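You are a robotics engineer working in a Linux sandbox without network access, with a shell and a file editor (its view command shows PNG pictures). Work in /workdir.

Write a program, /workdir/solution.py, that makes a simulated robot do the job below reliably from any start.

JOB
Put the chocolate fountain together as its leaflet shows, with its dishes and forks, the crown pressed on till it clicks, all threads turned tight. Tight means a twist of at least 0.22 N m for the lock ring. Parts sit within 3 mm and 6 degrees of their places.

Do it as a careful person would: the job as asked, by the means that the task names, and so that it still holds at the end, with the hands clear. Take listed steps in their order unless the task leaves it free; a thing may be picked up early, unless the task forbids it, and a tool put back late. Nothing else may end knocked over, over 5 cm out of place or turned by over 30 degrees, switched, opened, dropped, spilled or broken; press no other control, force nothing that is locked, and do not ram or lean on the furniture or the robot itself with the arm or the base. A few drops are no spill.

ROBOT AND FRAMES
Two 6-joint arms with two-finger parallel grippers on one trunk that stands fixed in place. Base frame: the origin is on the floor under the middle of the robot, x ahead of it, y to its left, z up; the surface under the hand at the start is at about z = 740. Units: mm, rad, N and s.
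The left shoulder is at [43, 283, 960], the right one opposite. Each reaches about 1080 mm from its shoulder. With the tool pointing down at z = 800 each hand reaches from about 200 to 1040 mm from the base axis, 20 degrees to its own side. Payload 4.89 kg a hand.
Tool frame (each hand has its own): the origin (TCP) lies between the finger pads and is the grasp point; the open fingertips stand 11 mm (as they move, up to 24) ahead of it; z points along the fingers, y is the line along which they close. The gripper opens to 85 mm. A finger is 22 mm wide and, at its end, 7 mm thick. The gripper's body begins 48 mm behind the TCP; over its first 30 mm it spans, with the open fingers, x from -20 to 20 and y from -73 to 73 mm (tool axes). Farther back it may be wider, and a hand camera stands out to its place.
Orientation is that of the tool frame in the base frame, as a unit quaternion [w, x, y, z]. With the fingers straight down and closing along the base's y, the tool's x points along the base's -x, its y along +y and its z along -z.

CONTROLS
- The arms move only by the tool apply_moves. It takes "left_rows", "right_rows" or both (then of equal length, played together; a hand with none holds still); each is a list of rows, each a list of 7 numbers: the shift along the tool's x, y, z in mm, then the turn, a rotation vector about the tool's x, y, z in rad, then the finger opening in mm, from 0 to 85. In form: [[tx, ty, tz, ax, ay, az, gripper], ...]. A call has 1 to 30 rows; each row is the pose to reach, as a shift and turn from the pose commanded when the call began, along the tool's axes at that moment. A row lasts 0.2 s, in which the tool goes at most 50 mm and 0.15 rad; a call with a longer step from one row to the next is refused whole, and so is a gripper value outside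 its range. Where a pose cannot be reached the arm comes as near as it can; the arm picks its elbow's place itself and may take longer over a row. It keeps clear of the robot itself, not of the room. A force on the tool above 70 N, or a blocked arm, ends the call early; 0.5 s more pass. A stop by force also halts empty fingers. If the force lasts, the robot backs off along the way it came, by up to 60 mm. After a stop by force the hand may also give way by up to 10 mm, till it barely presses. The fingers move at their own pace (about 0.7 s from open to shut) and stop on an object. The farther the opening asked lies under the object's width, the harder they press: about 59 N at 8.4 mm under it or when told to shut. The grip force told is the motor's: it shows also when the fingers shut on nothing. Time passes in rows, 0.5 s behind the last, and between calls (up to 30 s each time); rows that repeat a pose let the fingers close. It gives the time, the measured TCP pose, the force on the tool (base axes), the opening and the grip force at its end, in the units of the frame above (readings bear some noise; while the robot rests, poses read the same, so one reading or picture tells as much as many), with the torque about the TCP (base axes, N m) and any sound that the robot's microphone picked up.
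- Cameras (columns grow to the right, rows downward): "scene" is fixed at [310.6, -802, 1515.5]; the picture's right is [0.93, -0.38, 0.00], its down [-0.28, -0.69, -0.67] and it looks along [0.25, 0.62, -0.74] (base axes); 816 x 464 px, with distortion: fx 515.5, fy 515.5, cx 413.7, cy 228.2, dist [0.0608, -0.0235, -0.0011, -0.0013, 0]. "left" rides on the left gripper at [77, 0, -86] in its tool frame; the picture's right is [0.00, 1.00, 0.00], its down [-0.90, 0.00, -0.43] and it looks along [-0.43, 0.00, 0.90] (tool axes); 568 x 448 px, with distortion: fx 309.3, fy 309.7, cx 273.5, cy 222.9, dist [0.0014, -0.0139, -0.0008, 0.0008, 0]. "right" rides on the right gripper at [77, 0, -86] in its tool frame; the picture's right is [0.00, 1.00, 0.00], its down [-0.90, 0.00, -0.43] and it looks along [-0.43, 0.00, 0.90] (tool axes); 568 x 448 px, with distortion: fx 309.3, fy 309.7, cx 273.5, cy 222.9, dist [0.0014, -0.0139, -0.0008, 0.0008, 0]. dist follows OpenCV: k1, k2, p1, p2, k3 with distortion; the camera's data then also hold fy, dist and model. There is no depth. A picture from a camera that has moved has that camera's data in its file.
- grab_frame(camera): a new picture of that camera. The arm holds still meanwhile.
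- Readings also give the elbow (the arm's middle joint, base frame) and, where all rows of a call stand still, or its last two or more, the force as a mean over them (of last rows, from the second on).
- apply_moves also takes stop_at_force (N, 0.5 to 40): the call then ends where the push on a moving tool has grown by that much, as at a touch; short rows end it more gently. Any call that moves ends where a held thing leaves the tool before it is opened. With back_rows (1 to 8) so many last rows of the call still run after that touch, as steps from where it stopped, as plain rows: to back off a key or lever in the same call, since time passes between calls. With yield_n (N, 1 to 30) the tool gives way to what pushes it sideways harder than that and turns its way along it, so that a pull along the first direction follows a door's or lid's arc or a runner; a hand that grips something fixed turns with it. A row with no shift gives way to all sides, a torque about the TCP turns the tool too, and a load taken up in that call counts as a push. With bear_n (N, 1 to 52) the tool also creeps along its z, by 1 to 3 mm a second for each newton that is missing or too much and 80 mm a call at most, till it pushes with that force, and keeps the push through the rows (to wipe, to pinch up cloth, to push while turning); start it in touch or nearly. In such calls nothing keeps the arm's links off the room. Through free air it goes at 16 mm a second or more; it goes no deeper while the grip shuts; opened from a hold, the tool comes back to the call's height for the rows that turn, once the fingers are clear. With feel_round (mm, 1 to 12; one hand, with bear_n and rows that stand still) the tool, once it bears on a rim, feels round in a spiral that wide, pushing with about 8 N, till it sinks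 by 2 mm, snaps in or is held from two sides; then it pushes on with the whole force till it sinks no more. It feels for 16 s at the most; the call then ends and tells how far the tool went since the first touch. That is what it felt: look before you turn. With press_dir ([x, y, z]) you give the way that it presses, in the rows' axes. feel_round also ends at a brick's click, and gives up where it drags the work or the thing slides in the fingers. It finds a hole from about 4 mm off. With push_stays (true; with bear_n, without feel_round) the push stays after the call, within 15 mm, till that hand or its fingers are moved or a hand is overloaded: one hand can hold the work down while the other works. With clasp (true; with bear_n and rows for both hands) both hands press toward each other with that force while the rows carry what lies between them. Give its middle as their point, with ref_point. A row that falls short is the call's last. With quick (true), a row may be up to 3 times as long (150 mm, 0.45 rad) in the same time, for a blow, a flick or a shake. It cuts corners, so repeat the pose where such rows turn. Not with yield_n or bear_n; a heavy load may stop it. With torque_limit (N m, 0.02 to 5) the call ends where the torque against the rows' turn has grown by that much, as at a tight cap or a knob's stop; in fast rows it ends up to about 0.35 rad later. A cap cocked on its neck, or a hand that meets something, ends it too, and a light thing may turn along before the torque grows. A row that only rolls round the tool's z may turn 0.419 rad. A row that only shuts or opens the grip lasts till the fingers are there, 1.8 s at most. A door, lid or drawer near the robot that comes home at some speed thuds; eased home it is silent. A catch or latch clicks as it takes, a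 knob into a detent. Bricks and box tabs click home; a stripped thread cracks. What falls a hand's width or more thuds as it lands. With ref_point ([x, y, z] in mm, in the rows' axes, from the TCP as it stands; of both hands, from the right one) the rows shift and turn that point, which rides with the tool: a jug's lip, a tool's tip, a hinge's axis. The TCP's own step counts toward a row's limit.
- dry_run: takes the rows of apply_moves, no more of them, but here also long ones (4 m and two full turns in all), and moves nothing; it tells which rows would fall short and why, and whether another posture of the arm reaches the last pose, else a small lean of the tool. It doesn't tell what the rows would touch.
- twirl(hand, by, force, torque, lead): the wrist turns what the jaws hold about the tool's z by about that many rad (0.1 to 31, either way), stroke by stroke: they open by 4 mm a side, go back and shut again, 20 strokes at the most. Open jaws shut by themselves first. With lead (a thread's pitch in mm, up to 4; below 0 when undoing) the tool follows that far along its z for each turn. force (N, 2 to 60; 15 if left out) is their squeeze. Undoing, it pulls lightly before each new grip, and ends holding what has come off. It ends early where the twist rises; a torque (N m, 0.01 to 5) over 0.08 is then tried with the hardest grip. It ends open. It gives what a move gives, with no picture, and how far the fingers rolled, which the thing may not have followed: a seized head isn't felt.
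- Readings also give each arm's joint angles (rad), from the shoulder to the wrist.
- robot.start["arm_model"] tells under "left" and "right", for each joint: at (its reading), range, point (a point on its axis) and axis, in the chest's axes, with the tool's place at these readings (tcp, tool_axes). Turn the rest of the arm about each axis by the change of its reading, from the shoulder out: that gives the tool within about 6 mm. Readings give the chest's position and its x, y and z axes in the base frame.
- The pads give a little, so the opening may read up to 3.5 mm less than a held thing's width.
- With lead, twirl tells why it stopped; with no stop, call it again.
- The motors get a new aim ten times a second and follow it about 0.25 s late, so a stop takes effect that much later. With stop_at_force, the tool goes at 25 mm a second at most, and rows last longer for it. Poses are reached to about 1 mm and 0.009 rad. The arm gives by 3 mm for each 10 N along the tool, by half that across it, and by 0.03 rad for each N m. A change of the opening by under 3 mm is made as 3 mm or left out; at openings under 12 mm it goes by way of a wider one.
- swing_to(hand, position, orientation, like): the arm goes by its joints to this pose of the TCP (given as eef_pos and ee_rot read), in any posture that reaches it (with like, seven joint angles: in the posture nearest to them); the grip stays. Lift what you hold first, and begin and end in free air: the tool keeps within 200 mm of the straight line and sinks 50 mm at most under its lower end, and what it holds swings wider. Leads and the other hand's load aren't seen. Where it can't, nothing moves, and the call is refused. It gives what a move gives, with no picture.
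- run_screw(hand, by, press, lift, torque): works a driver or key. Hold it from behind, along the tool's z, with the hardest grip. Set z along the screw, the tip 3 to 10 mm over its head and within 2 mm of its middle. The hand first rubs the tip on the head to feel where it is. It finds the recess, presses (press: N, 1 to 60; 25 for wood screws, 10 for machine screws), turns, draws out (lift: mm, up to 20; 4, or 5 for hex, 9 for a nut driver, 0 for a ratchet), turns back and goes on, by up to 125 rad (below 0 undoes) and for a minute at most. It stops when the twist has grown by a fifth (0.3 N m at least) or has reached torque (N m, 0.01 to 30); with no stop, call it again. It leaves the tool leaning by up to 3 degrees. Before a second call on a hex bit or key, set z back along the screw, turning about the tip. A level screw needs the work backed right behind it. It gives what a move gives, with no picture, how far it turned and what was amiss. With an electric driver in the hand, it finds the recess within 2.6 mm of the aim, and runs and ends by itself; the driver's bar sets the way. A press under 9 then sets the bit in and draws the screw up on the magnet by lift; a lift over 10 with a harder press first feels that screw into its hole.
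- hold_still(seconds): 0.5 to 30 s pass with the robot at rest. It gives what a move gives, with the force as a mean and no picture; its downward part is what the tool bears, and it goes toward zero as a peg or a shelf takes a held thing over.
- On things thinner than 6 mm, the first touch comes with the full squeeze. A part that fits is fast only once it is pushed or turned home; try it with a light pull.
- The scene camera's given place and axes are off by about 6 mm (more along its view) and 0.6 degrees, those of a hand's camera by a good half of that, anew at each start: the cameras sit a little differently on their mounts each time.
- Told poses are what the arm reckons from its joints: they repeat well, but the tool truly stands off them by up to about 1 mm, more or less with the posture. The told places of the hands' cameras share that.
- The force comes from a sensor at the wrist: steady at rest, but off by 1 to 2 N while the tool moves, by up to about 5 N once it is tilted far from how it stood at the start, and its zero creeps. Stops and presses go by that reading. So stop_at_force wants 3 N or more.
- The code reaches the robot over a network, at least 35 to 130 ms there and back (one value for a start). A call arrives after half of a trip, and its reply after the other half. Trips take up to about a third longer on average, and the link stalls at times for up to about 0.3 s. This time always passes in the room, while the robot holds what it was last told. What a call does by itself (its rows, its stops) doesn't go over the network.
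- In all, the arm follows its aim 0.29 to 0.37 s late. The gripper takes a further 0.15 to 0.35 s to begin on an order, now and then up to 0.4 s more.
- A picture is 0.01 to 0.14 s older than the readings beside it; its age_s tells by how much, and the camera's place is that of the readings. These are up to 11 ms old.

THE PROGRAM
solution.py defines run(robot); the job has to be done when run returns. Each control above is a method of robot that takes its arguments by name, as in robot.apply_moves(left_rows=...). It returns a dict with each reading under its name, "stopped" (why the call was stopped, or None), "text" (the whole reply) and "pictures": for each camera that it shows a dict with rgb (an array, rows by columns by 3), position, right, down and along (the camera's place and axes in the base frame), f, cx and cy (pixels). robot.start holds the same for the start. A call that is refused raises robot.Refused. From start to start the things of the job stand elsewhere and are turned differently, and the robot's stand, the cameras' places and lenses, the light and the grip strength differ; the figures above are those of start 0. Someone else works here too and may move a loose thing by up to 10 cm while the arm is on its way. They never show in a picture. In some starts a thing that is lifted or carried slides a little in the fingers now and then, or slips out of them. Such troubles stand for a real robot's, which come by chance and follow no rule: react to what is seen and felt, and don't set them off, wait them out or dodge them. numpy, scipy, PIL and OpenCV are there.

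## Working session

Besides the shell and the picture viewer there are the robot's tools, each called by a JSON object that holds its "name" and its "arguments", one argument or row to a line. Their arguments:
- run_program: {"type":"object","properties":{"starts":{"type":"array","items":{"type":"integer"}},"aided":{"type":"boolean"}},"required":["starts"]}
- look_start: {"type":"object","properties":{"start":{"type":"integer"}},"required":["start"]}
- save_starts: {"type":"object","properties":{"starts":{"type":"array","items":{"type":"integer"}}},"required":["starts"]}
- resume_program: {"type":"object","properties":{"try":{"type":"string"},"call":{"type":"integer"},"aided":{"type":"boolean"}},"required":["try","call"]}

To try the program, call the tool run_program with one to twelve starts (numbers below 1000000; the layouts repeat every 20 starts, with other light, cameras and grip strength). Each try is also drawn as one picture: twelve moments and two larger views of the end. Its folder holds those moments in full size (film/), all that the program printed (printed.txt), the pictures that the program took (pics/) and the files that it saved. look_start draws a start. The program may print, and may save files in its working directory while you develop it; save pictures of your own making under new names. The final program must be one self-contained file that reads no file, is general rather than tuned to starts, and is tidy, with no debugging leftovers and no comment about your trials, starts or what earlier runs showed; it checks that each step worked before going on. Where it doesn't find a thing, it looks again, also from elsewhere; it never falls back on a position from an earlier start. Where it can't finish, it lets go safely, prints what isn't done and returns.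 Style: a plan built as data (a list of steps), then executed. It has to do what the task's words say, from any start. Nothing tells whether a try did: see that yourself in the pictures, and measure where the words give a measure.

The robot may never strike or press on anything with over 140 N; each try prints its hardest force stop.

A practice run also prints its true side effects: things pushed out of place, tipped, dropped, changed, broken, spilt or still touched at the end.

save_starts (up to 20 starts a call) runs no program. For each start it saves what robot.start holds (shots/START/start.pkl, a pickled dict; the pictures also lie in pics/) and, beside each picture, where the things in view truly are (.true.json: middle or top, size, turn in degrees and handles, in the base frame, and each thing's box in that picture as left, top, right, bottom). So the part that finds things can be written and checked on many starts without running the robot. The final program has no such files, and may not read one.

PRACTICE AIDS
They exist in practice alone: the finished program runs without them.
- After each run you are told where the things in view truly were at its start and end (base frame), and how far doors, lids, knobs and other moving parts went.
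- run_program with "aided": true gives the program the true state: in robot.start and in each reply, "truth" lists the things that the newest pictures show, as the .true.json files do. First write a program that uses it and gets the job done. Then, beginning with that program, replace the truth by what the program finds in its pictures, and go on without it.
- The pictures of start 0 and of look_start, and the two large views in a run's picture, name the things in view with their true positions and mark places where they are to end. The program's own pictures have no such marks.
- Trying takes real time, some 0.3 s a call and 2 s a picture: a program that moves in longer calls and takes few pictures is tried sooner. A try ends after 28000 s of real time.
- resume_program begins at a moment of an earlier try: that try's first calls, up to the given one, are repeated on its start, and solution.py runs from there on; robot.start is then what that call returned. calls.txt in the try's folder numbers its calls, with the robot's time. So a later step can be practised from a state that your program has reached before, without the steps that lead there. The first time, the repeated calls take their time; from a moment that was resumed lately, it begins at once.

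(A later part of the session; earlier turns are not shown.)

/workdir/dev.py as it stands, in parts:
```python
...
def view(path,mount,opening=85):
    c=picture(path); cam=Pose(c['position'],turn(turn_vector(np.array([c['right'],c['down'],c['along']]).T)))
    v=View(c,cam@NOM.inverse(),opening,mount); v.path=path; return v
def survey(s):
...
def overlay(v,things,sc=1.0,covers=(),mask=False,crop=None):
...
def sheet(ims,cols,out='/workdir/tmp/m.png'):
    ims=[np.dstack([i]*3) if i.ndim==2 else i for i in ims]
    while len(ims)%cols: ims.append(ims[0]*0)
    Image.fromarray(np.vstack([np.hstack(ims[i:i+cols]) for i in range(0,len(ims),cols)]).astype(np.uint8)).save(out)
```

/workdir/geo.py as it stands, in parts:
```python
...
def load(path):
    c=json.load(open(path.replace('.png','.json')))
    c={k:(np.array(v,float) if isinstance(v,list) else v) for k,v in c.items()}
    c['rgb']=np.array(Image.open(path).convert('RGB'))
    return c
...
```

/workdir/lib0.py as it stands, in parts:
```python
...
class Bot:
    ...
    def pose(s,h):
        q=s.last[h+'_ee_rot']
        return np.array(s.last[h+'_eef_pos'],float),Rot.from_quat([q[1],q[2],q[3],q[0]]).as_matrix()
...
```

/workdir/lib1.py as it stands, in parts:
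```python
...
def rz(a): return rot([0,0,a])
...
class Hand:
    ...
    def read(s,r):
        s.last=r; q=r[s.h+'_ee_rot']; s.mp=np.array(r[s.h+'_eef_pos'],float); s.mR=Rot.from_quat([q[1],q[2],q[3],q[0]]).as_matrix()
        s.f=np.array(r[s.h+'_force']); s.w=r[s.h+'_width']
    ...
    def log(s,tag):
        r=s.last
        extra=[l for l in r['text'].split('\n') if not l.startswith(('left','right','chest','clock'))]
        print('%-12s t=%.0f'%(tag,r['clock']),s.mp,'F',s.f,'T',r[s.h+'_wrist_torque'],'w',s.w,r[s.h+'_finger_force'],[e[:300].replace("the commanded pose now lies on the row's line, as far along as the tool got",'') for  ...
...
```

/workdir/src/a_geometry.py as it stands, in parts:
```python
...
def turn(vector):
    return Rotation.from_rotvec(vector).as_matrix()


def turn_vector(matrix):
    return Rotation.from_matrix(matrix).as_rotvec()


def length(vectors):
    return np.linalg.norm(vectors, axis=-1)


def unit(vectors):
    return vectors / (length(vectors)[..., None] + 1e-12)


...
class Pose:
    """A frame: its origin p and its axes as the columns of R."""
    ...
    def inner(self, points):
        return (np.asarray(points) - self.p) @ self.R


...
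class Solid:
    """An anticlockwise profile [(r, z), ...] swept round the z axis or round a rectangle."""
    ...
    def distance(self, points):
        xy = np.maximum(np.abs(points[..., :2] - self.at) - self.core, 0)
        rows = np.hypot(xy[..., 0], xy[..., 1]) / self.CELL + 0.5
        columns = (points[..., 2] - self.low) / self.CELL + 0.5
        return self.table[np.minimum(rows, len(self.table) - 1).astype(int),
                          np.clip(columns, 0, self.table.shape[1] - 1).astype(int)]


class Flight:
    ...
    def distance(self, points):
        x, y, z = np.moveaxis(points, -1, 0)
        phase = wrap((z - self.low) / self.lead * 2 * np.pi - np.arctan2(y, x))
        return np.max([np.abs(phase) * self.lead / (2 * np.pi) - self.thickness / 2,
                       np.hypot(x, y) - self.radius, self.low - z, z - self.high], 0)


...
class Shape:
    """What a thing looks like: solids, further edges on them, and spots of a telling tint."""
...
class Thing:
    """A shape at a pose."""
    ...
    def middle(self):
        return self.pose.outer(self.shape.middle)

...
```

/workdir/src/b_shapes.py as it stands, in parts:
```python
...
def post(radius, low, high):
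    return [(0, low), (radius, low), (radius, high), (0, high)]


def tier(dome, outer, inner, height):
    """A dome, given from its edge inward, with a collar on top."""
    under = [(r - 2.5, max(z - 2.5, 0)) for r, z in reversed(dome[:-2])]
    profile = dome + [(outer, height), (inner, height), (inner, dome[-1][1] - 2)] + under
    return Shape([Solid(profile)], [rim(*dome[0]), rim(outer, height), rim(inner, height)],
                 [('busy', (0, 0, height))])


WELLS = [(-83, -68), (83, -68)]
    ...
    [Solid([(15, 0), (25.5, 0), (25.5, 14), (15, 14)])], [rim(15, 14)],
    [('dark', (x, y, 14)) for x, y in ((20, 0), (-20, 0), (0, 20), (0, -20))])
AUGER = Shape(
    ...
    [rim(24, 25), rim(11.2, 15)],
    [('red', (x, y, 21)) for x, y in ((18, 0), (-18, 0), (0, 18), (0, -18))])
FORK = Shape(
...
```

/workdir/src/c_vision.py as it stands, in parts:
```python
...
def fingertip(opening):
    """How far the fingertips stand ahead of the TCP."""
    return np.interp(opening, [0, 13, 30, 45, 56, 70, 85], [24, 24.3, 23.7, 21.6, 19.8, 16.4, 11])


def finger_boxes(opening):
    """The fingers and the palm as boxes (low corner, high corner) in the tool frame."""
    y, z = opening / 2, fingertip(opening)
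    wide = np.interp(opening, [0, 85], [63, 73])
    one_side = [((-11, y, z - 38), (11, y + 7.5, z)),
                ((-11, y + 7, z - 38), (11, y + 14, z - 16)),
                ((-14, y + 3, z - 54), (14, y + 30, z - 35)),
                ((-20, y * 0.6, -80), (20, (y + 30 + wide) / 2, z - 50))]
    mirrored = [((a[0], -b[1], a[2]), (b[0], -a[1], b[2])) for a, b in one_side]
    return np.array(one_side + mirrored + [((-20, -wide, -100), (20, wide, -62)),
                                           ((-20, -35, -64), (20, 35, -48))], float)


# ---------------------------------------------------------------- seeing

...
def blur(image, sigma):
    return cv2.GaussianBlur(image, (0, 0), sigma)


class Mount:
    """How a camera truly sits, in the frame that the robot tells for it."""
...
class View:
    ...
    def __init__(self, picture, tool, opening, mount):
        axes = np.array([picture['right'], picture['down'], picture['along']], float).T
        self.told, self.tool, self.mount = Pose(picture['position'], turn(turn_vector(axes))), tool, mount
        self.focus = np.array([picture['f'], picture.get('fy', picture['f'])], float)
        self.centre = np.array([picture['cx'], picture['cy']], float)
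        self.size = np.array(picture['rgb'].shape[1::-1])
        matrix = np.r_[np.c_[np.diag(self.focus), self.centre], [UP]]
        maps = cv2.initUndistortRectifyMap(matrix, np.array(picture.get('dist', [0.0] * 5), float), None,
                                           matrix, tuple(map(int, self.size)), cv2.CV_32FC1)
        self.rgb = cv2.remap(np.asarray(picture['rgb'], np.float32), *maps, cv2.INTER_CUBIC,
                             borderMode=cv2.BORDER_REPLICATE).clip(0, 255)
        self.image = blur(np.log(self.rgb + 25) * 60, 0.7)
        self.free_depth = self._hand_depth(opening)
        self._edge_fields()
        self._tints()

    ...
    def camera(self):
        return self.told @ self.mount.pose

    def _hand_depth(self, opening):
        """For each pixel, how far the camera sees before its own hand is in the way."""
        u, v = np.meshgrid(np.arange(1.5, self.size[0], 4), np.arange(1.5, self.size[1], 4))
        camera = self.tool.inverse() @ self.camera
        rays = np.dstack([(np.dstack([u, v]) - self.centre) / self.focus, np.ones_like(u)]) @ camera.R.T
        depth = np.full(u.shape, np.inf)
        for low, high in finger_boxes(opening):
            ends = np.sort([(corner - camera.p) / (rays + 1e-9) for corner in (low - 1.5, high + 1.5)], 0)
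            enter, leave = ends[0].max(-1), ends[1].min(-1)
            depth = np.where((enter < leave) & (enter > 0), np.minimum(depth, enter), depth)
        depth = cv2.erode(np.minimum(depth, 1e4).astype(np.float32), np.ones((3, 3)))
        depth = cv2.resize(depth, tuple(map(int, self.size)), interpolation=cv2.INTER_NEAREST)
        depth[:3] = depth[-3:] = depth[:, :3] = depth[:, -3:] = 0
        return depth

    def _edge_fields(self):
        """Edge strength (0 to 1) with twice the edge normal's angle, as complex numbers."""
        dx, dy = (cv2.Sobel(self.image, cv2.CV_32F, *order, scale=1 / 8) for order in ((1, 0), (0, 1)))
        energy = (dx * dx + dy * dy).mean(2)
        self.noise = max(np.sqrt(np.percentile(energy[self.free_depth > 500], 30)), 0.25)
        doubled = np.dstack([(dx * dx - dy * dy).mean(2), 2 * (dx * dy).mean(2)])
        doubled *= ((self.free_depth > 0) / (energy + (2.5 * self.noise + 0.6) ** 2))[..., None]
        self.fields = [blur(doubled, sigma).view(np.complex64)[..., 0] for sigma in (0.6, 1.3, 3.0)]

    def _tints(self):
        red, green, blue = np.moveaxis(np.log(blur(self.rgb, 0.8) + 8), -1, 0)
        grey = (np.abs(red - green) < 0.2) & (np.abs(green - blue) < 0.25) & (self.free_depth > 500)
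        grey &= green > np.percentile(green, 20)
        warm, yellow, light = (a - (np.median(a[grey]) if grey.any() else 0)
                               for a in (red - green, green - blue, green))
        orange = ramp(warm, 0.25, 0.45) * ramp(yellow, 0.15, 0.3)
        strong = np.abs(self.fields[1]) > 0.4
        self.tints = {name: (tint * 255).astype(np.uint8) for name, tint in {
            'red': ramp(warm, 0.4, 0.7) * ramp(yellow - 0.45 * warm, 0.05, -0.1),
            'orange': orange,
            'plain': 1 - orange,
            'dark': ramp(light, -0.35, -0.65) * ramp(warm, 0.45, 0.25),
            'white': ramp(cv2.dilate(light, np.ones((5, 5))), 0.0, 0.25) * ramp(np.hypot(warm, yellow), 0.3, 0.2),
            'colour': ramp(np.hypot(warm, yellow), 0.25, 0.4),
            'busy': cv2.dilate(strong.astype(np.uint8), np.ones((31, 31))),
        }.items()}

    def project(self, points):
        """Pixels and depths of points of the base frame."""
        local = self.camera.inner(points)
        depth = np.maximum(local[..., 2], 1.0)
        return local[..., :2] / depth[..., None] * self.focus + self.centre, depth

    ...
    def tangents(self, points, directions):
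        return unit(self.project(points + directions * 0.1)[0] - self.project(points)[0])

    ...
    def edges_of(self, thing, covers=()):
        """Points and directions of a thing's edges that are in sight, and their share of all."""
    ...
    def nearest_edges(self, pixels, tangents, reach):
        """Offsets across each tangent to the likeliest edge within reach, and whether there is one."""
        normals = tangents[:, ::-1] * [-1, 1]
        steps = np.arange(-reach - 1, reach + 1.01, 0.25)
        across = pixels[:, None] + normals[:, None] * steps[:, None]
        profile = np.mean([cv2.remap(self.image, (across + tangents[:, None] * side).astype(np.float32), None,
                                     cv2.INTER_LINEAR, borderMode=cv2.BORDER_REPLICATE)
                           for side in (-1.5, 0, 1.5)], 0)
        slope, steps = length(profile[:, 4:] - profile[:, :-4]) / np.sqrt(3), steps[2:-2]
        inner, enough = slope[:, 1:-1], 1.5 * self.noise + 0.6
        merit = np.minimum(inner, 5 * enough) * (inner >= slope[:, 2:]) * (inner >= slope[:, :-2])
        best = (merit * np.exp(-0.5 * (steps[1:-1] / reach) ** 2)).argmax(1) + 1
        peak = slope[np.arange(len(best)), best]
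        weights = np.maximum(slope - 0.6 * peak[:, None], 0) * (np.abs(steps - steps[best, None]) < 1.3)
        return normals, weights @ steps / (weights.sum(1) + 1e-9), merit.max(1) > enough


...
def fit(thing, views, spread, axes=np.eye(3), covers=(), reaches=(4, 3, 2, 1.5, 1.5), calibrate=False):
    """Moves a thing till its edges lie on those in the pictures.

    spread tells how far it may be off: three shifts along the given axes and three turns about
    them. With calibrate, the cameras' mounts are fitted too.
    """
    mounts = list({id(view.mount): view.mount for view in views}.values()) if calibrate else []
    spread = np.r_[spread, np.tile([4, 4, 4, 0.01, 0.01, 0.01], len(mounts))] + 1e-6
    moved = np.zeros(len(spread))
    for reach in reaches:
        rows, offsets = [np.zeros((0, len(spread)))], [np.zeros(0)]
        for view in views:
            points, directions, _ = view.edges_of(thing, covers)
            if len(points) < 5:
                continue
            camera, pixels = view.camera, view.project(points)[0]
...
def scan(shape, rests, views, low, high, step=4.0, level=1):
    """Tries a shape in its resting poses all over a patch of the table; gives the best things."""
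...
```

View /workdir/tmp/m.png

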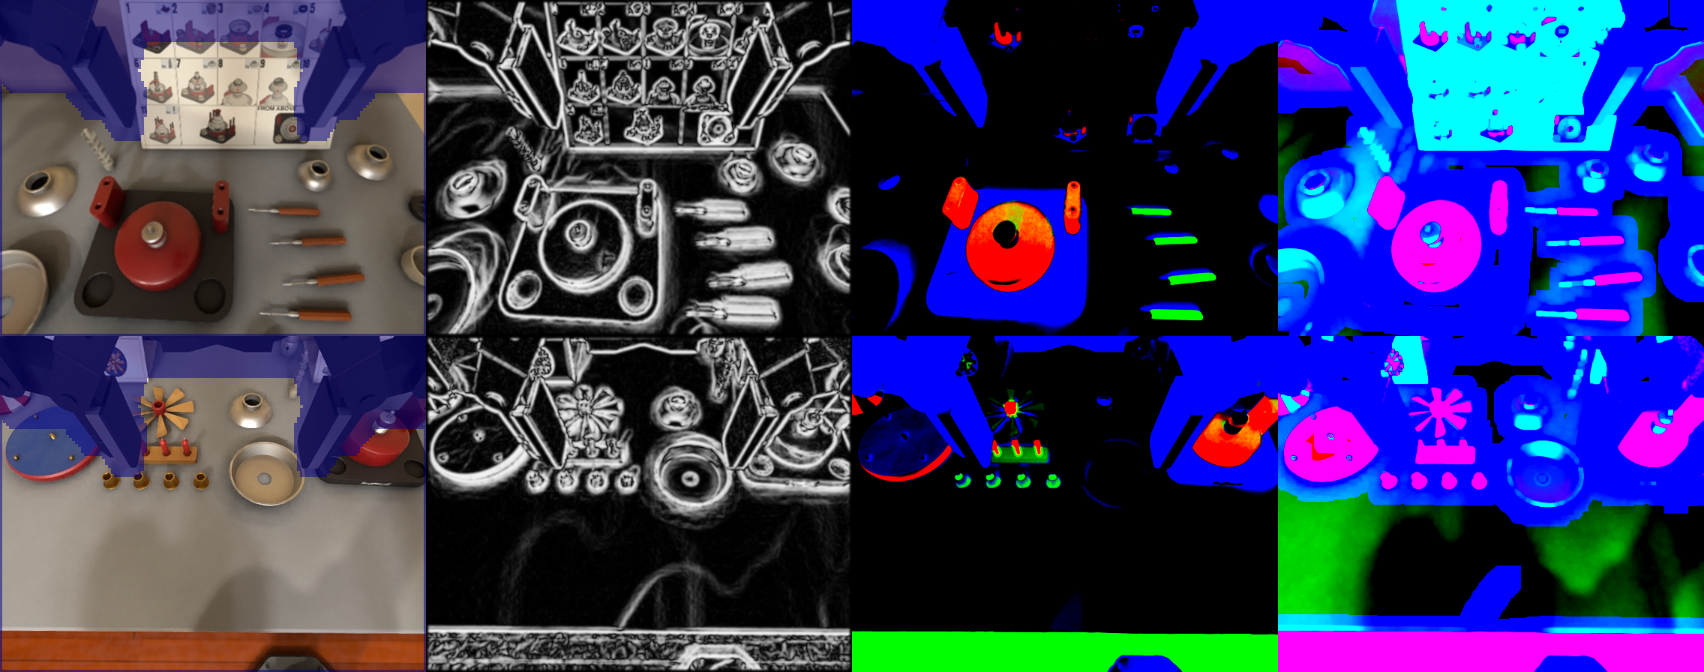

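```bash
cd /workdir; python3 - <<'E'
import re
p='src/c_vision.py'; s=open(p).read()
a=s.index('def finger_boxes'); b=s.index('# ---------------------------------------------------------------- seeing')
s=s[:a]+'''def gripper_boxes(opening):
    """The fingers' links and the palm in the tool frame, each as a centre pose and half sizes."""
    y, z = opening / 2, fingertip(opening)
    knuckle = np.interp(opening, [0, 85], [56, 66])
    links = [((y + 3.75, z - 38), (y + 3.75, z), 11, 3.75),
             ((y + 10, z - 38), (y + 9, z - 14), 9, 4.5),
             ((y + 28, z - 54), (y + 9, z - 31), 13.5, 7),
             ((12.7, -77), (y + 11, z - 40), 19.5, 6.5),
             ((knuckle, -92), (y + 25, z - 45), 13.5, 6.5),
             ((15, -100), (15, -49), 18, 15)]
    boxes = []
    for (start, end, width, thickness), side in itertools.product(links, (-1, 1)):
        start, end = np.array([[0, side * start[0], start[1]], [0, side * end[0], end[1]]])
        along = unit(end - start)
        boxes.append((Pose((start + end) / 2, np.c_[[1, 0, 0], np.cross(along, [1, 0, 0]), along]),
                      np.array([width, thickness, length(end - start) / 2])))
    return boxes


'''+s[b:]
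s=s.replace('''        for low, high in finger_boxes(opening):
            ends = np.sort([(corner - camera.p) / (rays + 1e-9) for corner in (low - 1.5, high + 1.5)], 0)
''','''        for box, half in gripper_boxes(opening):
            ends = np.sort([(side * (half + 1) - box.inner(camera.p)) / (rays @ box.R + 1e-9)
                            for side in (-1, 1)], 0)
''')
a=s.index('        dx, dy = (cv2.Sobel'); b=s.index('    def _tints')
s=s[:a]+'''        sharp = self.image - blur(self.image, 4) * 0.7
        dx, dy = (cv2.Sobel(sharp, cv2.CV_32F, *order, scale=1 / 8) for order in ((1, 0), (0, 1)))
        energy = (dx * dx + dy * dy).mean(2)
        self.noise = max(np.sqrt(np.percentile(energy[self.free_depth > 500], 30)), 0.25)
        scale = cv2.dilate(energy, np.ones((3, 3))) + (2 * self.noise + 0.7) ** 2
        doubled = np.dstack([(dx * dx - dy * dy).mean(2), 2 * (dx * dy).mean(2)]) / scale[..., None]
        self.fields = [blur(doubled, sigma).view(np.complex64)[..., 0] for sigma in (0.5, 1.2, 3.0)]

'''+s[b:]
s=s.replace("strong = np.abs(self.fields[1]) > 0.4","strong = np.abs(self.fields[1]) > 0.3")
open(p,'w').write(s)
E
cat > tmp/t1.py <<'E'
from dev import *
V,T,M=survey(7); V2,_,_=survey(13)
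d=json.load(open('tmp/idx8.json'))
ims=[overlay(V[10],[],mask=True),overlay(view(d['left plastic auger held'][0],Mount(),21.6),[],mask=True),overlay(view(d['right dip dish up'][0],Mount(),56),[],mask=True)]
for v in (V[2],V[10],V2[10]):
    ims+=[(abs(v.fields[0])*255)[::-1,::-1]]
sheet(ims,3)
E
./py tmp/t1.py
```

```text
(no output)
```

View /workdir/tmp/m.png

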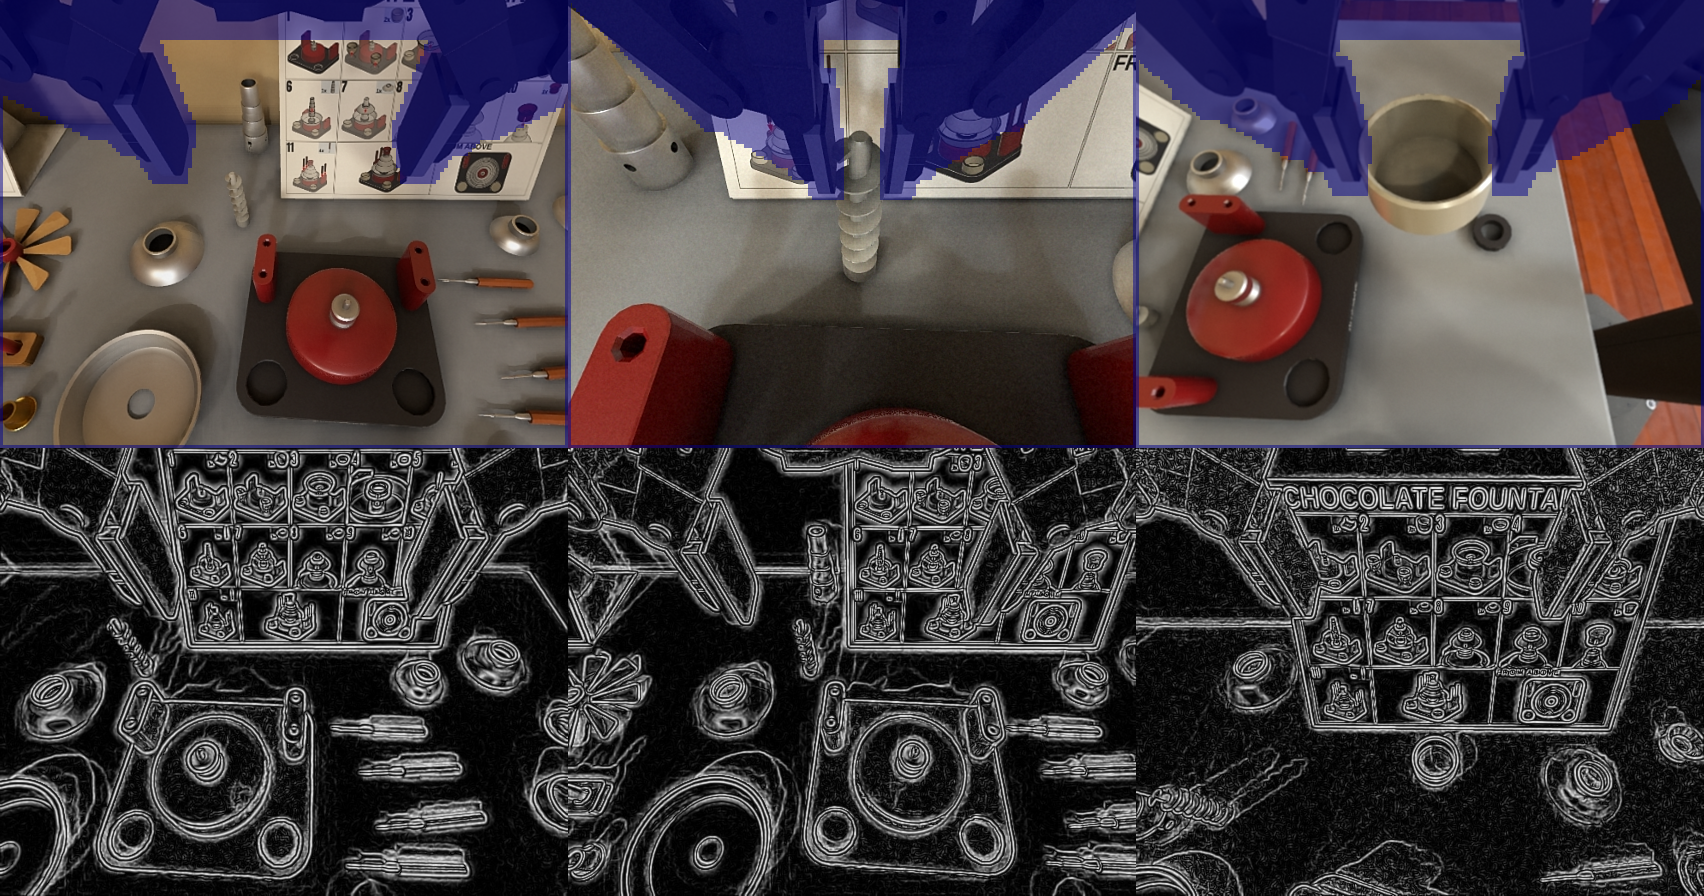

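```bash
cd /workdir; python3 - <<'E'
p='src/c_vision.py'; s=open(p).read()
s=s.replace("        sharp = self.image - blur(self.image, 4) * 0.7\n","").replace("cv2.Sobel(sharp,","cv2.Sobel(self.image,")
s=s.replace("scale = cv2.dilate(energy, np.ones((3, 3))) + (2 * self.noise + 0.7) ** 2","scale = cv2.dilate(energy, np.ones((3, 3))) + 0.1 * blur(energy, 3) + (2 * self.noise + 0.9) ** 2")
open(p,'w').write(s)
E
cat > tmp/t2.py <<'E'
from dev import *
import pickle
def upright(n): return [Pose(R=turn(UP*a)) for a in np.arange(n)*2*np.pi/n]
FLAT=[10,10,0,0,0,.1]
out={}
for s in map(int,sys.argv[1:]):
    V,T,M=survey(s); t0=time.time()
    C=scan(BASE,upright(90),V[:4],(350,-300),(900,300),step=6,level=2)[:3]; t1=time.time()
    R=[fit(c,V[:4],FLAT,reaches=(8,5,3,2)) for c in C]
    b=C[int(np.argmax([r[0] for r in R]))]; t2=time.time()
    tb=[t for t in T if t['name']=='fountain base'][0]
    e0=b.pose.p[:2]-tb['centre'][:2]
    r=fit(b,V[4:8]+V[2:3],FLAT,reaches=(10,8,6,4,3,2,1.5,1.5),calibrate=True); e1=b.pose.p[:2]-tb['centre'][:2]
    r2=fit(b,V[12:]+V[10:11],FLAT,reaches=(10,8,6,4,3,2,1.5,1.5),calibrate=True); e2=b.pose.p[:2]-tb['centre'][:2]
    print(s,np.array([x[0] for x in R]),e0,e1,e2,'yaw %.1f %d'%(np.degrees(turn_vector(b.pose.R)[2]),tb['yaw']),'%.2f %.2f'%(r[0],r2[0]),*[np.r_[m.pose.p,turn_vector(m.pose.R)*1e3].round(1) for m in M.values()],'t %.1f %.1f %.1f'%(t1-t0,t2-t1,time.time()-t2),flush=True)
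    pickle.dump({k:(m.pose.p,m.pose.R) for k,m in M.items()}|{'base':(b.pose.p,b.pose.R)},open('tmp/cal%d.pkl'%s,'wb'))
sheet([overlay(v,[b]) for v in V[4:7]]+[(abs(v.fields[0])*255)[::-1,::-1] for v in V[9:12]],3)
E
./py tmp/t2.py 0 1 2 3 4 5 6 7 8 9 > tmp/o1 & ./py tmp/t2.py 10 11 12 13 14 15 16 17 18 19 > tmp/o2; wait; cat tmp/o1 tmp/o2
```

```text
0 [0.57 0.18 0.12] [-2.34 -2.73] [-0.58  0.14] [-1.39  0.39] yaw -91.4 -91 0.60 0.58 [-0.6 -1.4 -5.2 -3.5  0.8 -3. ] [ 2.1  2.5 -1.6  0.7 -0.8  0. ] t 2.5 0.6 1.0
1 [0.53 0.2  0.19] [-1.74  5.13] [-0.47  0.76] [0.18 0.96] yaw 170.2 170 0.59 0.59 [ 1.6  1.2 -0.1 -4.3  3.7 -5. ] [-4.1  0.9 -2.  -1.2 -1.3  1.6] t 0.9 0.6 0.9
2 [0.35 0.18 0.14] [-2.57 -9.36] [0.07 0.12] [-1.7   0.23] yaw -179.2 -179 0.63 0.61 [-2.3  3.5  1.7 -2.5  1.5  0.4] [ 3.2  1.4 -7.6 -3.3  4.9  5.6] t 0.9 0.6 0.9
3 [0.55 0.14 0.12] [ 0.54 -3.97] [0.69 0.06] [-0.25  1.3 ] yaw 1.8 2 0.61 0.63 [-0.1  0.6 -0.9  0.8 -1.   1.1] [ 2.4 -0.4 -2.2 -3.   2.1 -0.9] t 1.1 0.6 1.0
4 [0.5  0.24 0.23] [-2.45 -0.38] [-1.55 -0.55] [-1.29 -0.65] yaw -177.0 -177 0.61 0.60 [ 3.8 -3.7 -4.8  0.8  8.4 -0.7] [-2.1 -0.1 -4.5 -5.3  0.2  0.6] t 0.7 0.6 1.0
5 [0.51 0.29 0.29] [-3.25 -7.56] [0.13 0.07] [-0.55  0.94] yaw -2.6 -3 0.61 0.60 [ 1.2 -0.4 -7.3 -2.8 -5.3  0.8] [ 3.2  0.6 -1.7 -5.4  5.   7. ] t 0.9 0.5 0.9
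6 [0.39 0.17 0.09] [-6.12 -5.86] [-0.06  0.58] [-0.41 -0.13] yaw -91.1 -91 0.63 0.63 [-3.7 -0.2  0.3  2.   4.6 -1.5] [ 2.2  5.7 -5.8 -4.5  4.   0.2] t 0.9 0.6 0.9
7 [0.56 0.18 0.14] [-1.86  1.18] [0.69 0.55] [-0.49  0.26] yaw -92.5 -93 0.62 0.60 [-2.1  1.8 -5.1 -2.   9.  -7.3] [-0.3  0.5  2.4 -2.1 -0.6  5. ] t 0.8 0.6 0.9
8 [0.59 0.18 0.14] [ 0.13 -0.02] [-0.09 -0.72] [ 0.38 -0.38] yaw -89.9 -90 0.63 0.60 [ 2.8  0.6 -4.8 -4.6  2.3 -4.1] [-2.2  0.5 -3.2 -0.3  3.2 -2.7] t 0.7 0.6 0.9
9 [0.4  0.2  0.15] [ 0.82 -0.36] [-0.39  0.16] [0.29 0.73] yaw -86.4 -86 0.60 0.60 [ 2.2  0.  -2.7 -1.   5.9 -9.1] [-1.6 -0.2 -4.7 -2.3  3.6 -5.8] t 0.6 0.5 0.8
10 [0.6  0.21 0.13] [ 0.18 -2.68] [0.9 0.6] [ 1.17 -1.08] yaw -88.5 -89 0.58 0.57 [-0.4  2.7  4.5  1.7  4.3  5.2] [ 3.2  1.3 -0.9  1.  -0.1 -2.1] t 2.2 0.6 0.9
11 [0.49 0.19 0.14] [-2.47  1.13] [-0.39 -0.08] [-0.34  1.02] yaw -178.1 -178 0.62 0.61 [ 0.1  3.4 -3.5 -4.6 -6.8 -2.1] [ 0.9  0.9  0.  -0.4 -4.5  8.9] t 1.0 0.6 1.0
12 [0.51 0.51 0.13] [ 0.55 -3.79] [-0.43 -0.21] [-0.13 -0.46] yaw -80.2 -80 0.59 0.60 [-1.2 -3.3 -1.8 -8.9  3.   2.5] [ 3.4 -1.4 -4.3 -1.  -3.8  6.1] t 1.2 0.6 0.9
13 [0.47 0.19 0.14] [ 0.15 -3.29] [-0.91  0.41] [-1.21 -0.59] yaw -16.2 -16 0.59 0.57 [-1.6 -0.9 -1.8 -7.2  2.  -1.8] [ 2.1 -0.2 -4.3 -3.6  0.7 -5.6] t 0.6 0.5 0.9
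14 [0.57 0.24 0.22] [-8.56  1.58] [0.12 0.45] [-0.46 -0.05] yaw -98.2 -98 0.59 0.60 [-0.   3.   2.  -7.2 -2.9  5.5] [-1.4  5.2  3.  -6.6  1.5  0.1] t 0.9 0.5 0.9
15 [0.57 0.18 0.15] [-4.2   3.38] [-0.25 -0.4 ] [ 0.63 -1.5 ] yaw 4.2 5 0.62 0.58 [-0.7 -0.1 -2.8 -7.1 -1.1  6.1] [-2.8  0.2  4.4 -6.1  2.2 -0.7] t 0.6 0.6 0.9
16 [0.31 0.47 0.1 ] [-0.52 -4.57] [ 1.29 -0.98] [-0.58 -1.45] yaw -91.8 -92 0.58 0.56 [-0.   0.6 -3.  -2.8  4.1  2.1] [ 1.7  3.9 -2.7  4.5  1.2  2.5] t 0.7 0.6 0.9
17 [0.44 0.34 0.11] [-1.96 -4.15] [-0.62  0.03] [-0.02 -0.3 ] yaw -96.0 -96 0.63 0.62 [-0.2 -2.3 -2.3  3.2 -2.   2.1] [ 1.9  2.  -7.9 -2.2 -1.2  3.4] t 0.6 0.5 0.9
18 [0.57 0.28 0.17] [ 1.75 -4.25] [-0.41  0.11] [0.41 0.94] yaw -98.9 -99 0.60 0.61 [-1.8  0.4 -4.8  1.7 14.8  2.2] [ 2.6 -2.8 -2.  -1.4  3.3  4. ] t 0.7 0.5 0.9
19 [0.52 0.36 0.19] [ 3.35 -0.07] [0.18 0.26] [-0.1 -0. ] yaw -89.1 -89 0.58 0.60 [ 1.3  0.3  1.8  1.5  8.2 -7.5] [-1.2 -1.2 -5.   3.1  0.5  3. ] t 0.8 0.5 0.9
```

```bash
cd /workdir; python3 - <<'E'
p='src/c_vision.py'; s=open(p).read()
s=s.replace("        self.image = blur(np.log(self.rgb + 25) * 60, 0.7)\n","        self.image = blur(self.rgb, 0.7)\n")
s=s.replace("""        dx, dy = (cv2.Sobel(self.image, cv2.CV_32F, *order, scale=1 / 8) for order in ((1, 0), (0, 1)))
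""","""        gain = 60 / (blur(self.image, 2.5) + 25)
        dx, dy = (cv2.Sobel(self.image, cv2.CV_32F, *order, scale=1 / 8) * gain for order in ((1, 0), (0, 1)))
""")
s=s.replace("""        slope, steps = length(""","""        profile *= 60 / (profile.mean(1, keepdims=True) + 25)
        slope, steps = length(""")
open(p,'w').write(s)
E
cat > dims.py <<'E'
# offline joint fit of profile vertices over many (pose, views, mount) blocks
from dev import *
def attribute(shape,L,extra=()):
    """rows: d local point / d params (n,3,k), names"""
    names=[];cols=[]
    n=len(L); owner=np.argmin([np.abs(s.distance(L)) if isinstance(s,Solid) else np.abs(s.distance(L))+0.0 for s in shape.solids],0)
    def add(name,v):
        if name not in names: names.append(name); cols.append(np.zeros((n,3)))
        cols[names.index(name)]+=v
    for nm,(r,z,at) in extra:
        d=L[:,:2]-at; m=(abs(length(d)-r)<.05)&(abs(L[:,2]-z)<.05); owner[m]=-1; m=m[:,None]
        add(nm+' r',np.c_[unit(d),np.zeros(n)]*m); add(nm+' z',UP*m)
        if any(at): add(nm+' x',np.array([np.sign(at[0]),0,0])*m); add(nm+' y',np.array([0,1,0])*m)
    for k,s in enumerate(shape.solids):
        if not isinstance(s,Solid): continue
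        tag='s%d'%(min(k,4)); m=(owner==k)[:,None]
        d=L[:,:2]-s.at; e=np.sign(d)*np.maximum(abs(d)-s.core,0); rz=np.c_[length(e),L[:,2]]; out=np.c_[unit(e),np.zeros(n)]
        off=rz[:,None]-s.starts; t=np.clip((off*s.spans).sum(2)/(s.spans**2).sum(1),0,1); seg=length(off-t[...,None]*s.spans).argmin(1); t=t[np.arange(n),seg]
        for i,(r,z) in enumerate(s.starts):
            if r==0: continue
            w=((seg==i)*(1-t)+(seg==(i-1)%len(s.starts))*t)[:,None]*m
            add('%s (%g,%g) r'%(tag,r,z),out*w); add('%s (%g,%g) z'%(tag,r,z),UP*w)
        for a in (0,1):
            if s.core[a]: add(tag+' core%d'%a,np.eye(3)[a]*np.sign(d[:,a:a+1])*m)
        if s.at.any(): add(tag+' atx',np.array([np.sign(s.at[0]),0,0])*m); add(tag+' aty',np.array([0,1,0])*m)
    return np.stack(cols,2),names
def joint(blocks,extra=(),reach=2,mount=True,sig=1.0,spread=[5,5,1e-3,1e-6,1e-6,.1]):
    """blocks: iterable of (thing, views)"""
    data=[]
    for th,V in blocks:
        A=[];B=[];y=[]
        for v in V:
            P,D,_=v.edges_of(th)
            if len(P)<10: continue
            cam=v.camera; N,off,ok=v.nearest_edges(v.project(P)[0],v.tangents(P,D),reach)
            loc=cam.inner(P); sc=N*v.focus; sl=np.c_[sc,-(sc*loc[:,:2]).sum(1)/loc[:,2]]/loc[:,2:]; W=sl@cam.R.T
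            G,names=attribute(th.shape,th.pose.inner(P),extra)
            A.append(np.einsum('ni,nik->nk',W@th.pose.R,G)[ok]); B.append(np.c_[W,np.cross(P-th.middle,W),-sl,-np.cross(loc,sl)][ok]); y.append(off[ok])
        if A: data.append([np.vstack(A),np.vstack(B),np.concatenate(y),np.r_[np.zeros(6),V[0].mount.pose.p,turn_vector(V[0].mount.pose.R)]*mount])
    k=len(names); x=np.zeros(k); Z=[np.zeros(12) for _ in data]
    sp=np.r_[spread,np.array([2,2,2,.004,.004,.004])*(1 if mount else 1e-4)]
    for it in range(8):
        H=np.eye(k)/sig**2; g=np.zeros(k); S=[]; cnt=np.zeros(k)
        for (A,B,y,m0),z in zip(data,Z):
            w=(0.05/(1+((y-A@x-B@z)/0.5)**2))[:,None]
            Hb=np.linalg.inv(B.T@(B*w)+np.diag(sp**-2.)); C=A.T@(B*w); gb=B.T@(y*w[:,0])-m0/sp**2
            H+=A.T@(A*w)-C@Hb@C.T; g+=A.T@(y*w[:,0])-C@Hb@gb; S.append((Hb,C,gb)); cnt+=(A!=0).sum(0)
        x=np.linalg.solve(H,g); Z=[Hb@(gb-C.T@x) for Hb,C,gb in S]
    sd=np.sqrt(np.diag(np.linalg.inv(H)))
    print('  '.join('%s %+.2f(%.2f)'%(n_,a,b) for n_,a,b,c in zip(names,x,sd,cnt) if c>20 and b<0.8*sig))
    print('median res',np.median(np.abs(np.concatenate([y-A@x-B@z for (A,B,y,_),z in zip(data,Z)]))))
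    if mount: Ms=np.array([z[6:]+d[3][6:] for z,d in zip(Z,data)])*[1,1,1,1e3,1e3,1e3]; print('mount mean',Ms.mean(0),'sd',Ms.std(0))
def calibrated(s):
    import pickle
    V,T,M=survey(s); c=pickle.load(open('/workdir/tmp/cal%d.pkl'%s,'rb'))
    for k in M: M[k].pose=Pose(*c[k])
    return V,T,M,Thing(BASE,Pose(*c['base']))
E
cat > tmp/t3.py <<'E'
from dims import *
def blocks():
    for s in range(20):
        V,T,M,b=calibrated(s)
        for W in (V[:8],V[8:]):
            t=Thing(BASE,b.pose); fit(t,W,[10,10,0,0,0,.1],reaches=(2,1.5),calibrate=True); yield t,W
joint(blocks(),[('well',(22.7,24,np.array(a))) for a in WELLS])
E
./py tmp/t3.py
```

```text
well r +0.26(0.04)  well z -2.05(0.13)  well x +0.00(0.06)  well y -0.39(0.06)  s0 (32,2) r -0.64(0.11)  s0 (32,2) z +0.18(0.24)  s0 (32,24) r -0.42(0.05)  s0 (32,24) z -1.35(0.13)  s0 core0 +0.03(0.03)  s0 core1 -0.08(0.04)  s1 (66,24) r +0.01(0.21)  s1 (63,59.5) r +0.13(0.08)  s1 (63,59.5) z -1.51(0.20)  s1 (60,62) r -2.23(0.33)  s1 (60,62) z -0.12(0.31)  s2 (15,62) r -0.12(0.14)  s2 (15,92.6) r -0.11(0.09)  s2 (15,92.6) z -1.19(0.32)  s2 (13.6,94) r +0.87(0.40)  s2 (13.6,94) z -1.55(0.39)  s3 (3.5,94) r +0.68(0.21)  s3 (3.5,108) r -1.12(0.15)  s3 (3.5,108) z -0.83(0.42)  s4 (11.5,24) r +0.42(0.09)  s4 (11.5,84) r +0.05(0.03)  s4 (11.5,84) z -1.19(0.10)  s4 core1 +0.01(0.06)  s4 atx +0.13(0.04)  s4 aty -0.14(0.05)
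median res 0.2377607622377604
mount mean [ 0.46  0.4  -0.58 -0.76  1.35  0.14] sd [1.98 1.95 2.99 2.57 3.23 3.25]
```

```bash
cd /workdir; python3 - <<'E'
p='src/b_shapes.py'; s=open(p).read()
a=s.index('WELLS ='); b=s.index('DISH =')
s=s[:a]+'''WELLS = [(-83, -68.2), (83, -68.2)]
HOLES = [(-94, 80), (94, 80), (-94, 38), (94, 38)]
HOLDERS = [(-93.9, 59), (93.9, 59)]

BASE = Shape(
    [Solid(post(31.5, 2.4, 22.9), core=(86, 70)),
     Solid([(0, 23), (66, 23), (63.1, 58.3), (58, 62), (0, 62)]),
     Solid([(0, 62), (14.9, 62), (14.9, 92.8), (0, 92.8)]),
     Solid(post(3.2, 93, 106.5)),
     *(Solid(post(11.6, 23, 83.1), at, (0, 23.1)) for at in HOLDERS)],
    [*(rim(22.9, 22.3, at) for at in WELLS),
     *(rim(11.6, z, at, (0, 23.1)) for at in HOLDERS for z in (23, 83.1))],
    [('red', (0, 0, 50)), *(('red', (x, y, 62)) for x, y in compass(45)),
     *(('red', (*at, 84)) for at in HOLDERS), *(('dark', (*at, 24)) for at in WELLS)])
'''+s[b:]
s=s.replace("def tier(","def compass(radius):\n    return [(radius, 0), (-radius, 0), (0, radius), (0, -radius)]\n\n\ndef tier(")
s=s.replace("((20, 0), (-20, 0), (0, 20), (0, -20))","compass(20)").replace("((18, 0), (-18, 0), (0, 18), (0, -18))","compass(18)")
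open(p,'w').write(s)
p='src/c_vision.py'; s=open(p).read()
s=s.replace("np.tile([4, 4, 4, 0.01, 0.01, 0.01]","np.tile([2.5, 2.5, 2.5, 0.004, 0.004, 0.004]")
open(p,'w').write(s)
E
sed -i 's/r=fit(b,V\[4:8\]+V\[2:3\]/r=fit(b,V[:8]/; s/r2=fit(b,V\[12:\]+V\[10:11\]/r2=fit(b,V[8:]/' tmp/t2.py
./py tmp/t2.py 0 1 2 3 4 5 6 7 8 9 > tmp/o1 & ./py tmp/t2.py 10 11 12 13 14 15 16 17 18 19 > tmp/o2; wait; cat tmp/o1 tmp/o2 | cut -d']' -f3-; sed -i 's/(22.7,24,/(22.9,22.3,/' tmp/t3.py; ./py tmp/t3.py
```

```text
 [-0.51  0.14] [-1.35  0.37] yaw -91.4 -91 0.63 0.62 [-0.6 -1.5 -3.9 -1.8  1.  -3.6] [ 1.7  1.7 -0.2 -0.2  1.1 -2.4] t 2.6 0.6 1.7
 [-0.49  0.76] [0.15 1.01] yaw 170.1 170 0.61 0.62 [ 2.1  1.1  1.5 -3.   1.5 -3.1] [-3.7  0.8 -0.5  0.6 -2.6  0.9] t 0.9 0.6 1.6
 [0.08 0.12] [-1.69  0.26] yaw -179.2 -179 0.66 0.65 [-2.9  3.6  3.2 -0.2  3.3  0.5] [ 3.5  0.9 -6.1 -2.9  4.   5. ] t 0.9 0.6 1.6
 [0.68 0.08] [-0.24  1.34] yaw 1.9 2 0.63 0.65 [-0.5  0.6  0.6  3.1  0.5  0.2] [ 2.4 -0.6 -0.8 -1.5  2.5 -1.9] t 1.0 0.6 1.7
 [-1.53 -0.54] [-1.27 -0.58] yaw -177.0 -177 0.64 0.64 [ 4.3 -3.6 -3.5  3.2  6.8 -0.8] [-1.9  0.1 -2.9 -2.4 -0.6  0.2] t 0.7 0.6 1.6
 [0.17 0.14] [-0.58  0.93] yaw -2.5 -3 0.64 0.63 [ 1.3 -0.2 -5.7 -0.  -5.4 -0.8] [ 2.9  0.8 -0.2 -2.8  6.4  5.3] t 0.9 0.6 1.7
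 [0.06 0.55] [-0.27 -0.1 ] yaw -91.3 -91 0.65 0.66 [-2.7 -0.2  1.9  3.8  1.1  0.5] [ 3.2  6.2 -3.9 -0.9  0.8  0.5] t 0.9 0.6 1.6
 [0.76 0.57] [-0.43  0.23] yaw -92.7 -93 0.65 0.65 [-1.5  1.3 -3.7 -1.9  6.2 -4. ] [-0.3  0.3  4.1 -1.2  0.1  2.6] t 0.9 0.6 1.6
 [-0.04 -0.68] [ 0.36 -0.35] yaw -90.0 -90 0.65 0.64 [ 3.   0.4 -3.2 -3.4  1.3 -2.1] [-1.5  0.6 -1.4  1.9  0.9 -1.2] t 0.8 0.7 1.7
 [-0.37  0.17] [0.27 0.73] yaw -86.4 -86 0.63 0.64 [ 2.6 -0.4 -1.2 -0.8  4.7 -9.2] [-1.4 -0.5 -3.2 -1.6  2.9 -6.2] t 0.7 0.6 1.6
 [0.96 0.62] [ 1.25 -1.05] yaw -88.5 -89 0.62 0.61 [-0.4  2.3  5.7  2.3  4.4  4.5] [ 3.   0.6  0.6  0.5  0.4 -1.5] t 2.3 0.6 1.6
 [-0.33 -0.07] [-0.29  1.06] yaw -178.2 -178 0.65 0.65 [-0.2  3.5 -2.  -2.5 -5.9 -1.4] [ 0.9  0.3  1.5 -0.3 -4.6  8.2] t 1.0 0.6 1.6
 [-0.44 -0.13] [-0.17 -0.43] yaw -80.0 -80 0.63 0.64 [-2.1 -2.6 -0.1 -4.8  6.9 -0.7] [ 3.  -1.9 -2.9 -0.8 -1.6  3.3] t 1.2 0.6 1.6
 [-0.87  0.39] [-1.33 -0.59] yaw -16.2 -16 0.62 0.61 [-1.6 -1.  -0.3 -5.6  2.  -1.9] [ 2.1 -0.2 -2.9 -1.7  0.8 -4.7] t 0.6 0.6 1.5
 [0.23 0.32] [-0.41 -0.05] yaw -98.2 -98 0.63 0.64 [ 0.5  3.1  3.3 -5.2 -4.9  5.8] [-0.8  5.9  4.6 -2.4 -0.8  0.7] t 0.9 0.6 1.6
 [-0.23 -0.4 ] [ 0.59 -1.48] yaw 4.5 5 0.65 0.62 [-1.4 -0.1 -1.3 -5.5  2.2  1.7] [-2.6  0.3  6.  -3.5  0.7  1.7] t 0.6 0.6 1.5
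 [ 1.37 -1.01] [-0.56 -1.47] yaw -91.7 -92 0.61 0.61 [-0.1  0.2 -1.5 -2.4  4.5  0.8] [ 1.1  3.7 -1.4  5.4  3.5  2.1] t 0.7 0.6 1.6
 [-0.59  0.07] [-0.05 -0.29] yaw -96.0 -96 0.66 0.66 [ 0.  -2.5 -0.9  4.1 -2.5  2.5] [ 2.4  1.8 -6.2 -0.9 -2.5 -0.5] t 0.6 0.6 1.6
 [-0.24  0.08] [0.53 0.94] yaw -99.0 -99 0.64 0.65 [-0.9  0.6 -3.5  4.  11.   3.4] [ 3.2 -2.4 -0.6  1.6  1.6  4.3] t 0.8 0.6 1.6
 [0.34 0.32] [-0.04 -0.01] yaw -89.3 -89 0.62 0.65 [ 2.1  0.1  3.1  2.6  5.  -4.9] [-0.9 -1.1 -3.6  5.3 -0.1  3. ] t 0.9 0.6 1.6
well r +0.07(0.04)  well z -0.93(0.13)  well x -0.01(0.06)  well y -0.21(0.06)  s0 (31.5,2.4) r -0.12(0.11)  s0 (31.5,2.4) z -0.53(0.24)  s0 (31.5,22.9) r -0.04(0.05)  s0 (31.5,22.9) z -0.54(0.13)  s0 core0 -0.01(0.03)  s0 core1 -0.08(0.04)  s1 (66,23) r +0.01(0.21)  s1 (63.1,58.3) r +0.03(0.07)  s1 (63.1,58.3) z -0.94(0.18)  s1 (58,62) r -1.71(0.32)  s1 (58,62) z +0.21(0.31)  s2 (14.9,62) r -0.01(0.14)  s2 (14.9,92.8) r -0.07(0.09)  s2 (14.9,92.8) z -1.62(0.27)  s3 (3.2,93) r +0.66(0.15)  s3 (3.2,93) z -0.12(0.39)  s3 (3.2,106.5) r -0.88(0.14)  s3 (3.2,106.5) z -0.13(0.40)  s4 (11.6,23) r +0.40(0.09)  s4 (11.6,83.1) r -0.02(0.03)  s4 (11.6,83.1) z -0.91(0.10)  s4 core1 -0.01(0.06)  s4 atx -0.03(0.04)  s4 aty -0.15(0.05)
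median res 0.23498731045963872
mount mean [ 0.46  0.14 -0.01 -0.7   1.35  0.16] sd [1.98 1.94 2.98 2.58 3.23 3.26]
```

```bash
cd /workdir; cat > tmp/t4.py <<'E'
from dims import *
import pickle
def upright(n): return [Pose(R=turn(UP*a)) for a in np.arange(n)*2*np.pi/n]
def lying(shape,n,z): return [Pose(UP*z,turn(UP*a)@turn([0,np.pi/2,0]))@Pose(-UP*94) for a in np.arange(n)*2*np.pi/n]
K={'dip dish':(DISH,upright(1)),'steel basin':(BASIN,upright(1)),'lock ring':(RING,upright(1)),'plastic auger':(AUGER,upright(6)),'steel tower':(TOWER,upright(1)),'large tier':(LARGE_TIER,upright(1)),'medium tier':(MEDIUM_TIER,upright(1)),'small tier':(SMALL_TIER,upright(1)),'fountain crown':(CROWN,upright(1)),'dipping fork':(FORK,lying(FORK,60,6.2))}
if __name__=='__main__':
  for s in map(int,sys.argv[1:]):
    V,T,M,b=calibrated(s); o=[]; found={}
    for name,(shape,rests) in K.items():
        t0=time.time(); C=scan(shape,rests,V,(280,-750),(1180,480)); t1=time.time()
        R=[fit(c,V,[5,5,0,0,0,.5 if shape is AUGER else .1 if shape is FORK else 0],covers=[b],reaches=(3,2,1.5)) for c in C[:8]]
        tr=np.array([t['centre'][:2] for t in T if t['name']==name]); good={};bad=[(0,0)]
        for c,r in zip(C,R):
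            e=length(tr-c.middle[:2]); i=e.argmin()
            if e[i]<6: good[i]=max(good.get(i,(0,0,0,0)),(r[0],r[1],e[i],c),key=lambda g:g[0])
            elif e[i]>15: bad.append((r[0],r[1],*c.middle[:2].round()))
        found[name]=[(g[3].pose.p,g[3].pose.R) for g in good.values()]
        g=min(good.values(),key=lambda g:g[0]) if len(good)==len(tr) else (0,0,0)
        o.append('%s %.2f/%.0f e%.1f ~%.2f/%.0f %.0fs'%(name.split()[-1][:4],g[0],g[1],g[2],*max(bad)[:2],time.time()-t0))
    print(s,' | '.join(o),flush=True); pickle.dump(found,open('tmp/found%d.pkl'%s,'wb'))
E
./py tmp/t4.py 0 7 > tmp/o1 & ./py tmp/t4.py 12 13 > tmp/o2; wait; cat tmp/o1 tmp/o2
```

```text
0 dish 0.54/3 e0.7 ~0.23/8 3s | basi 0.45/6 e1.5 ~0.19/7 5s | ring 0.55/4 e0.9 ~0.36/1 1s | auge 0.30/13 e1.3 ~0.16/1 13s | towe 0.30/4 e1.6 ~0.16/1 3s | tier 0.47/9 e1.3 ~0.17/2 4s | tier 0.49/9 e0.7 ~0.22/8 4s | tier 0.43/6 e1.5 ~0.29/2 4s | crow 0.51/4 e1.1 ~0.65/1 2s | fork 0.40/8 e0.6 ~0.43/1 10s
7 dish 0.47/6 e1.1 ~0.29/2 3s | basi 0.44/9 e0.6 ~0.21/7 4s | ring 0.64/2 e0.2 ~0.30/1 1s | auge 0.25/7 e0.8 ~0.14/2 11s | towe 0.23/4 e2.7 ~0.21/1 3s | tier 0.47/9 e0.7 ~0.22/4 4s | tier 0.42/4 e0.8 ~0.23/8 4s | tier 0.42/8 e1.2 ~0.28/6 3s | crow 0.52/2 e0.4 ~0.69/0 2s | fork 0.39/10 e1.1 ~0.36/7 13s
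12 dish 0.57/4 e1.0 ~0.23/3 3s | basi 0.42/9 e0.8 ~0.19/7 5s | ring 0.52/8 e0.6 ~0.63/0 1s | auge 0.28/7 e0.8 ~0.20/7 13s | towe 0.29/5 e0.9 ~0.15/2 4s | tier 0.32/5 e1.7 ~0.21/4 4s | tier 0.48/4 e1.5 ~0.23/8 4s | tier 0.44/13 e1.1 ~0.27/3 4s | crow 0.46/6 e1.4 ~0.62/1 2s | fork 0.44/9 e1.2 ~0.38/7 15s
13 dish 0.46/11 e1.3 ~0.22/4 3s | basi 0.40/7 e2.1 ~0.14/6 4s | ring 0.48/7 e1.8 ~0.34/1 1s | auge 0.32/6 e1.3 ~0.13/2 11s | towe 0.30/5 e1.8 ~0.11/4 3s | tier 0.38/5 e2.4 ~0.19/7 4s | tier 0.44/7 e1.2 ~0.24/6 3s | tier 0.39/4 e1.2 ~0.25/5 3s | crow 0.43/6 e1.5 ~0.62/0 2s | fork 0.42/8 e1.3 ~0.37/6 10s
```

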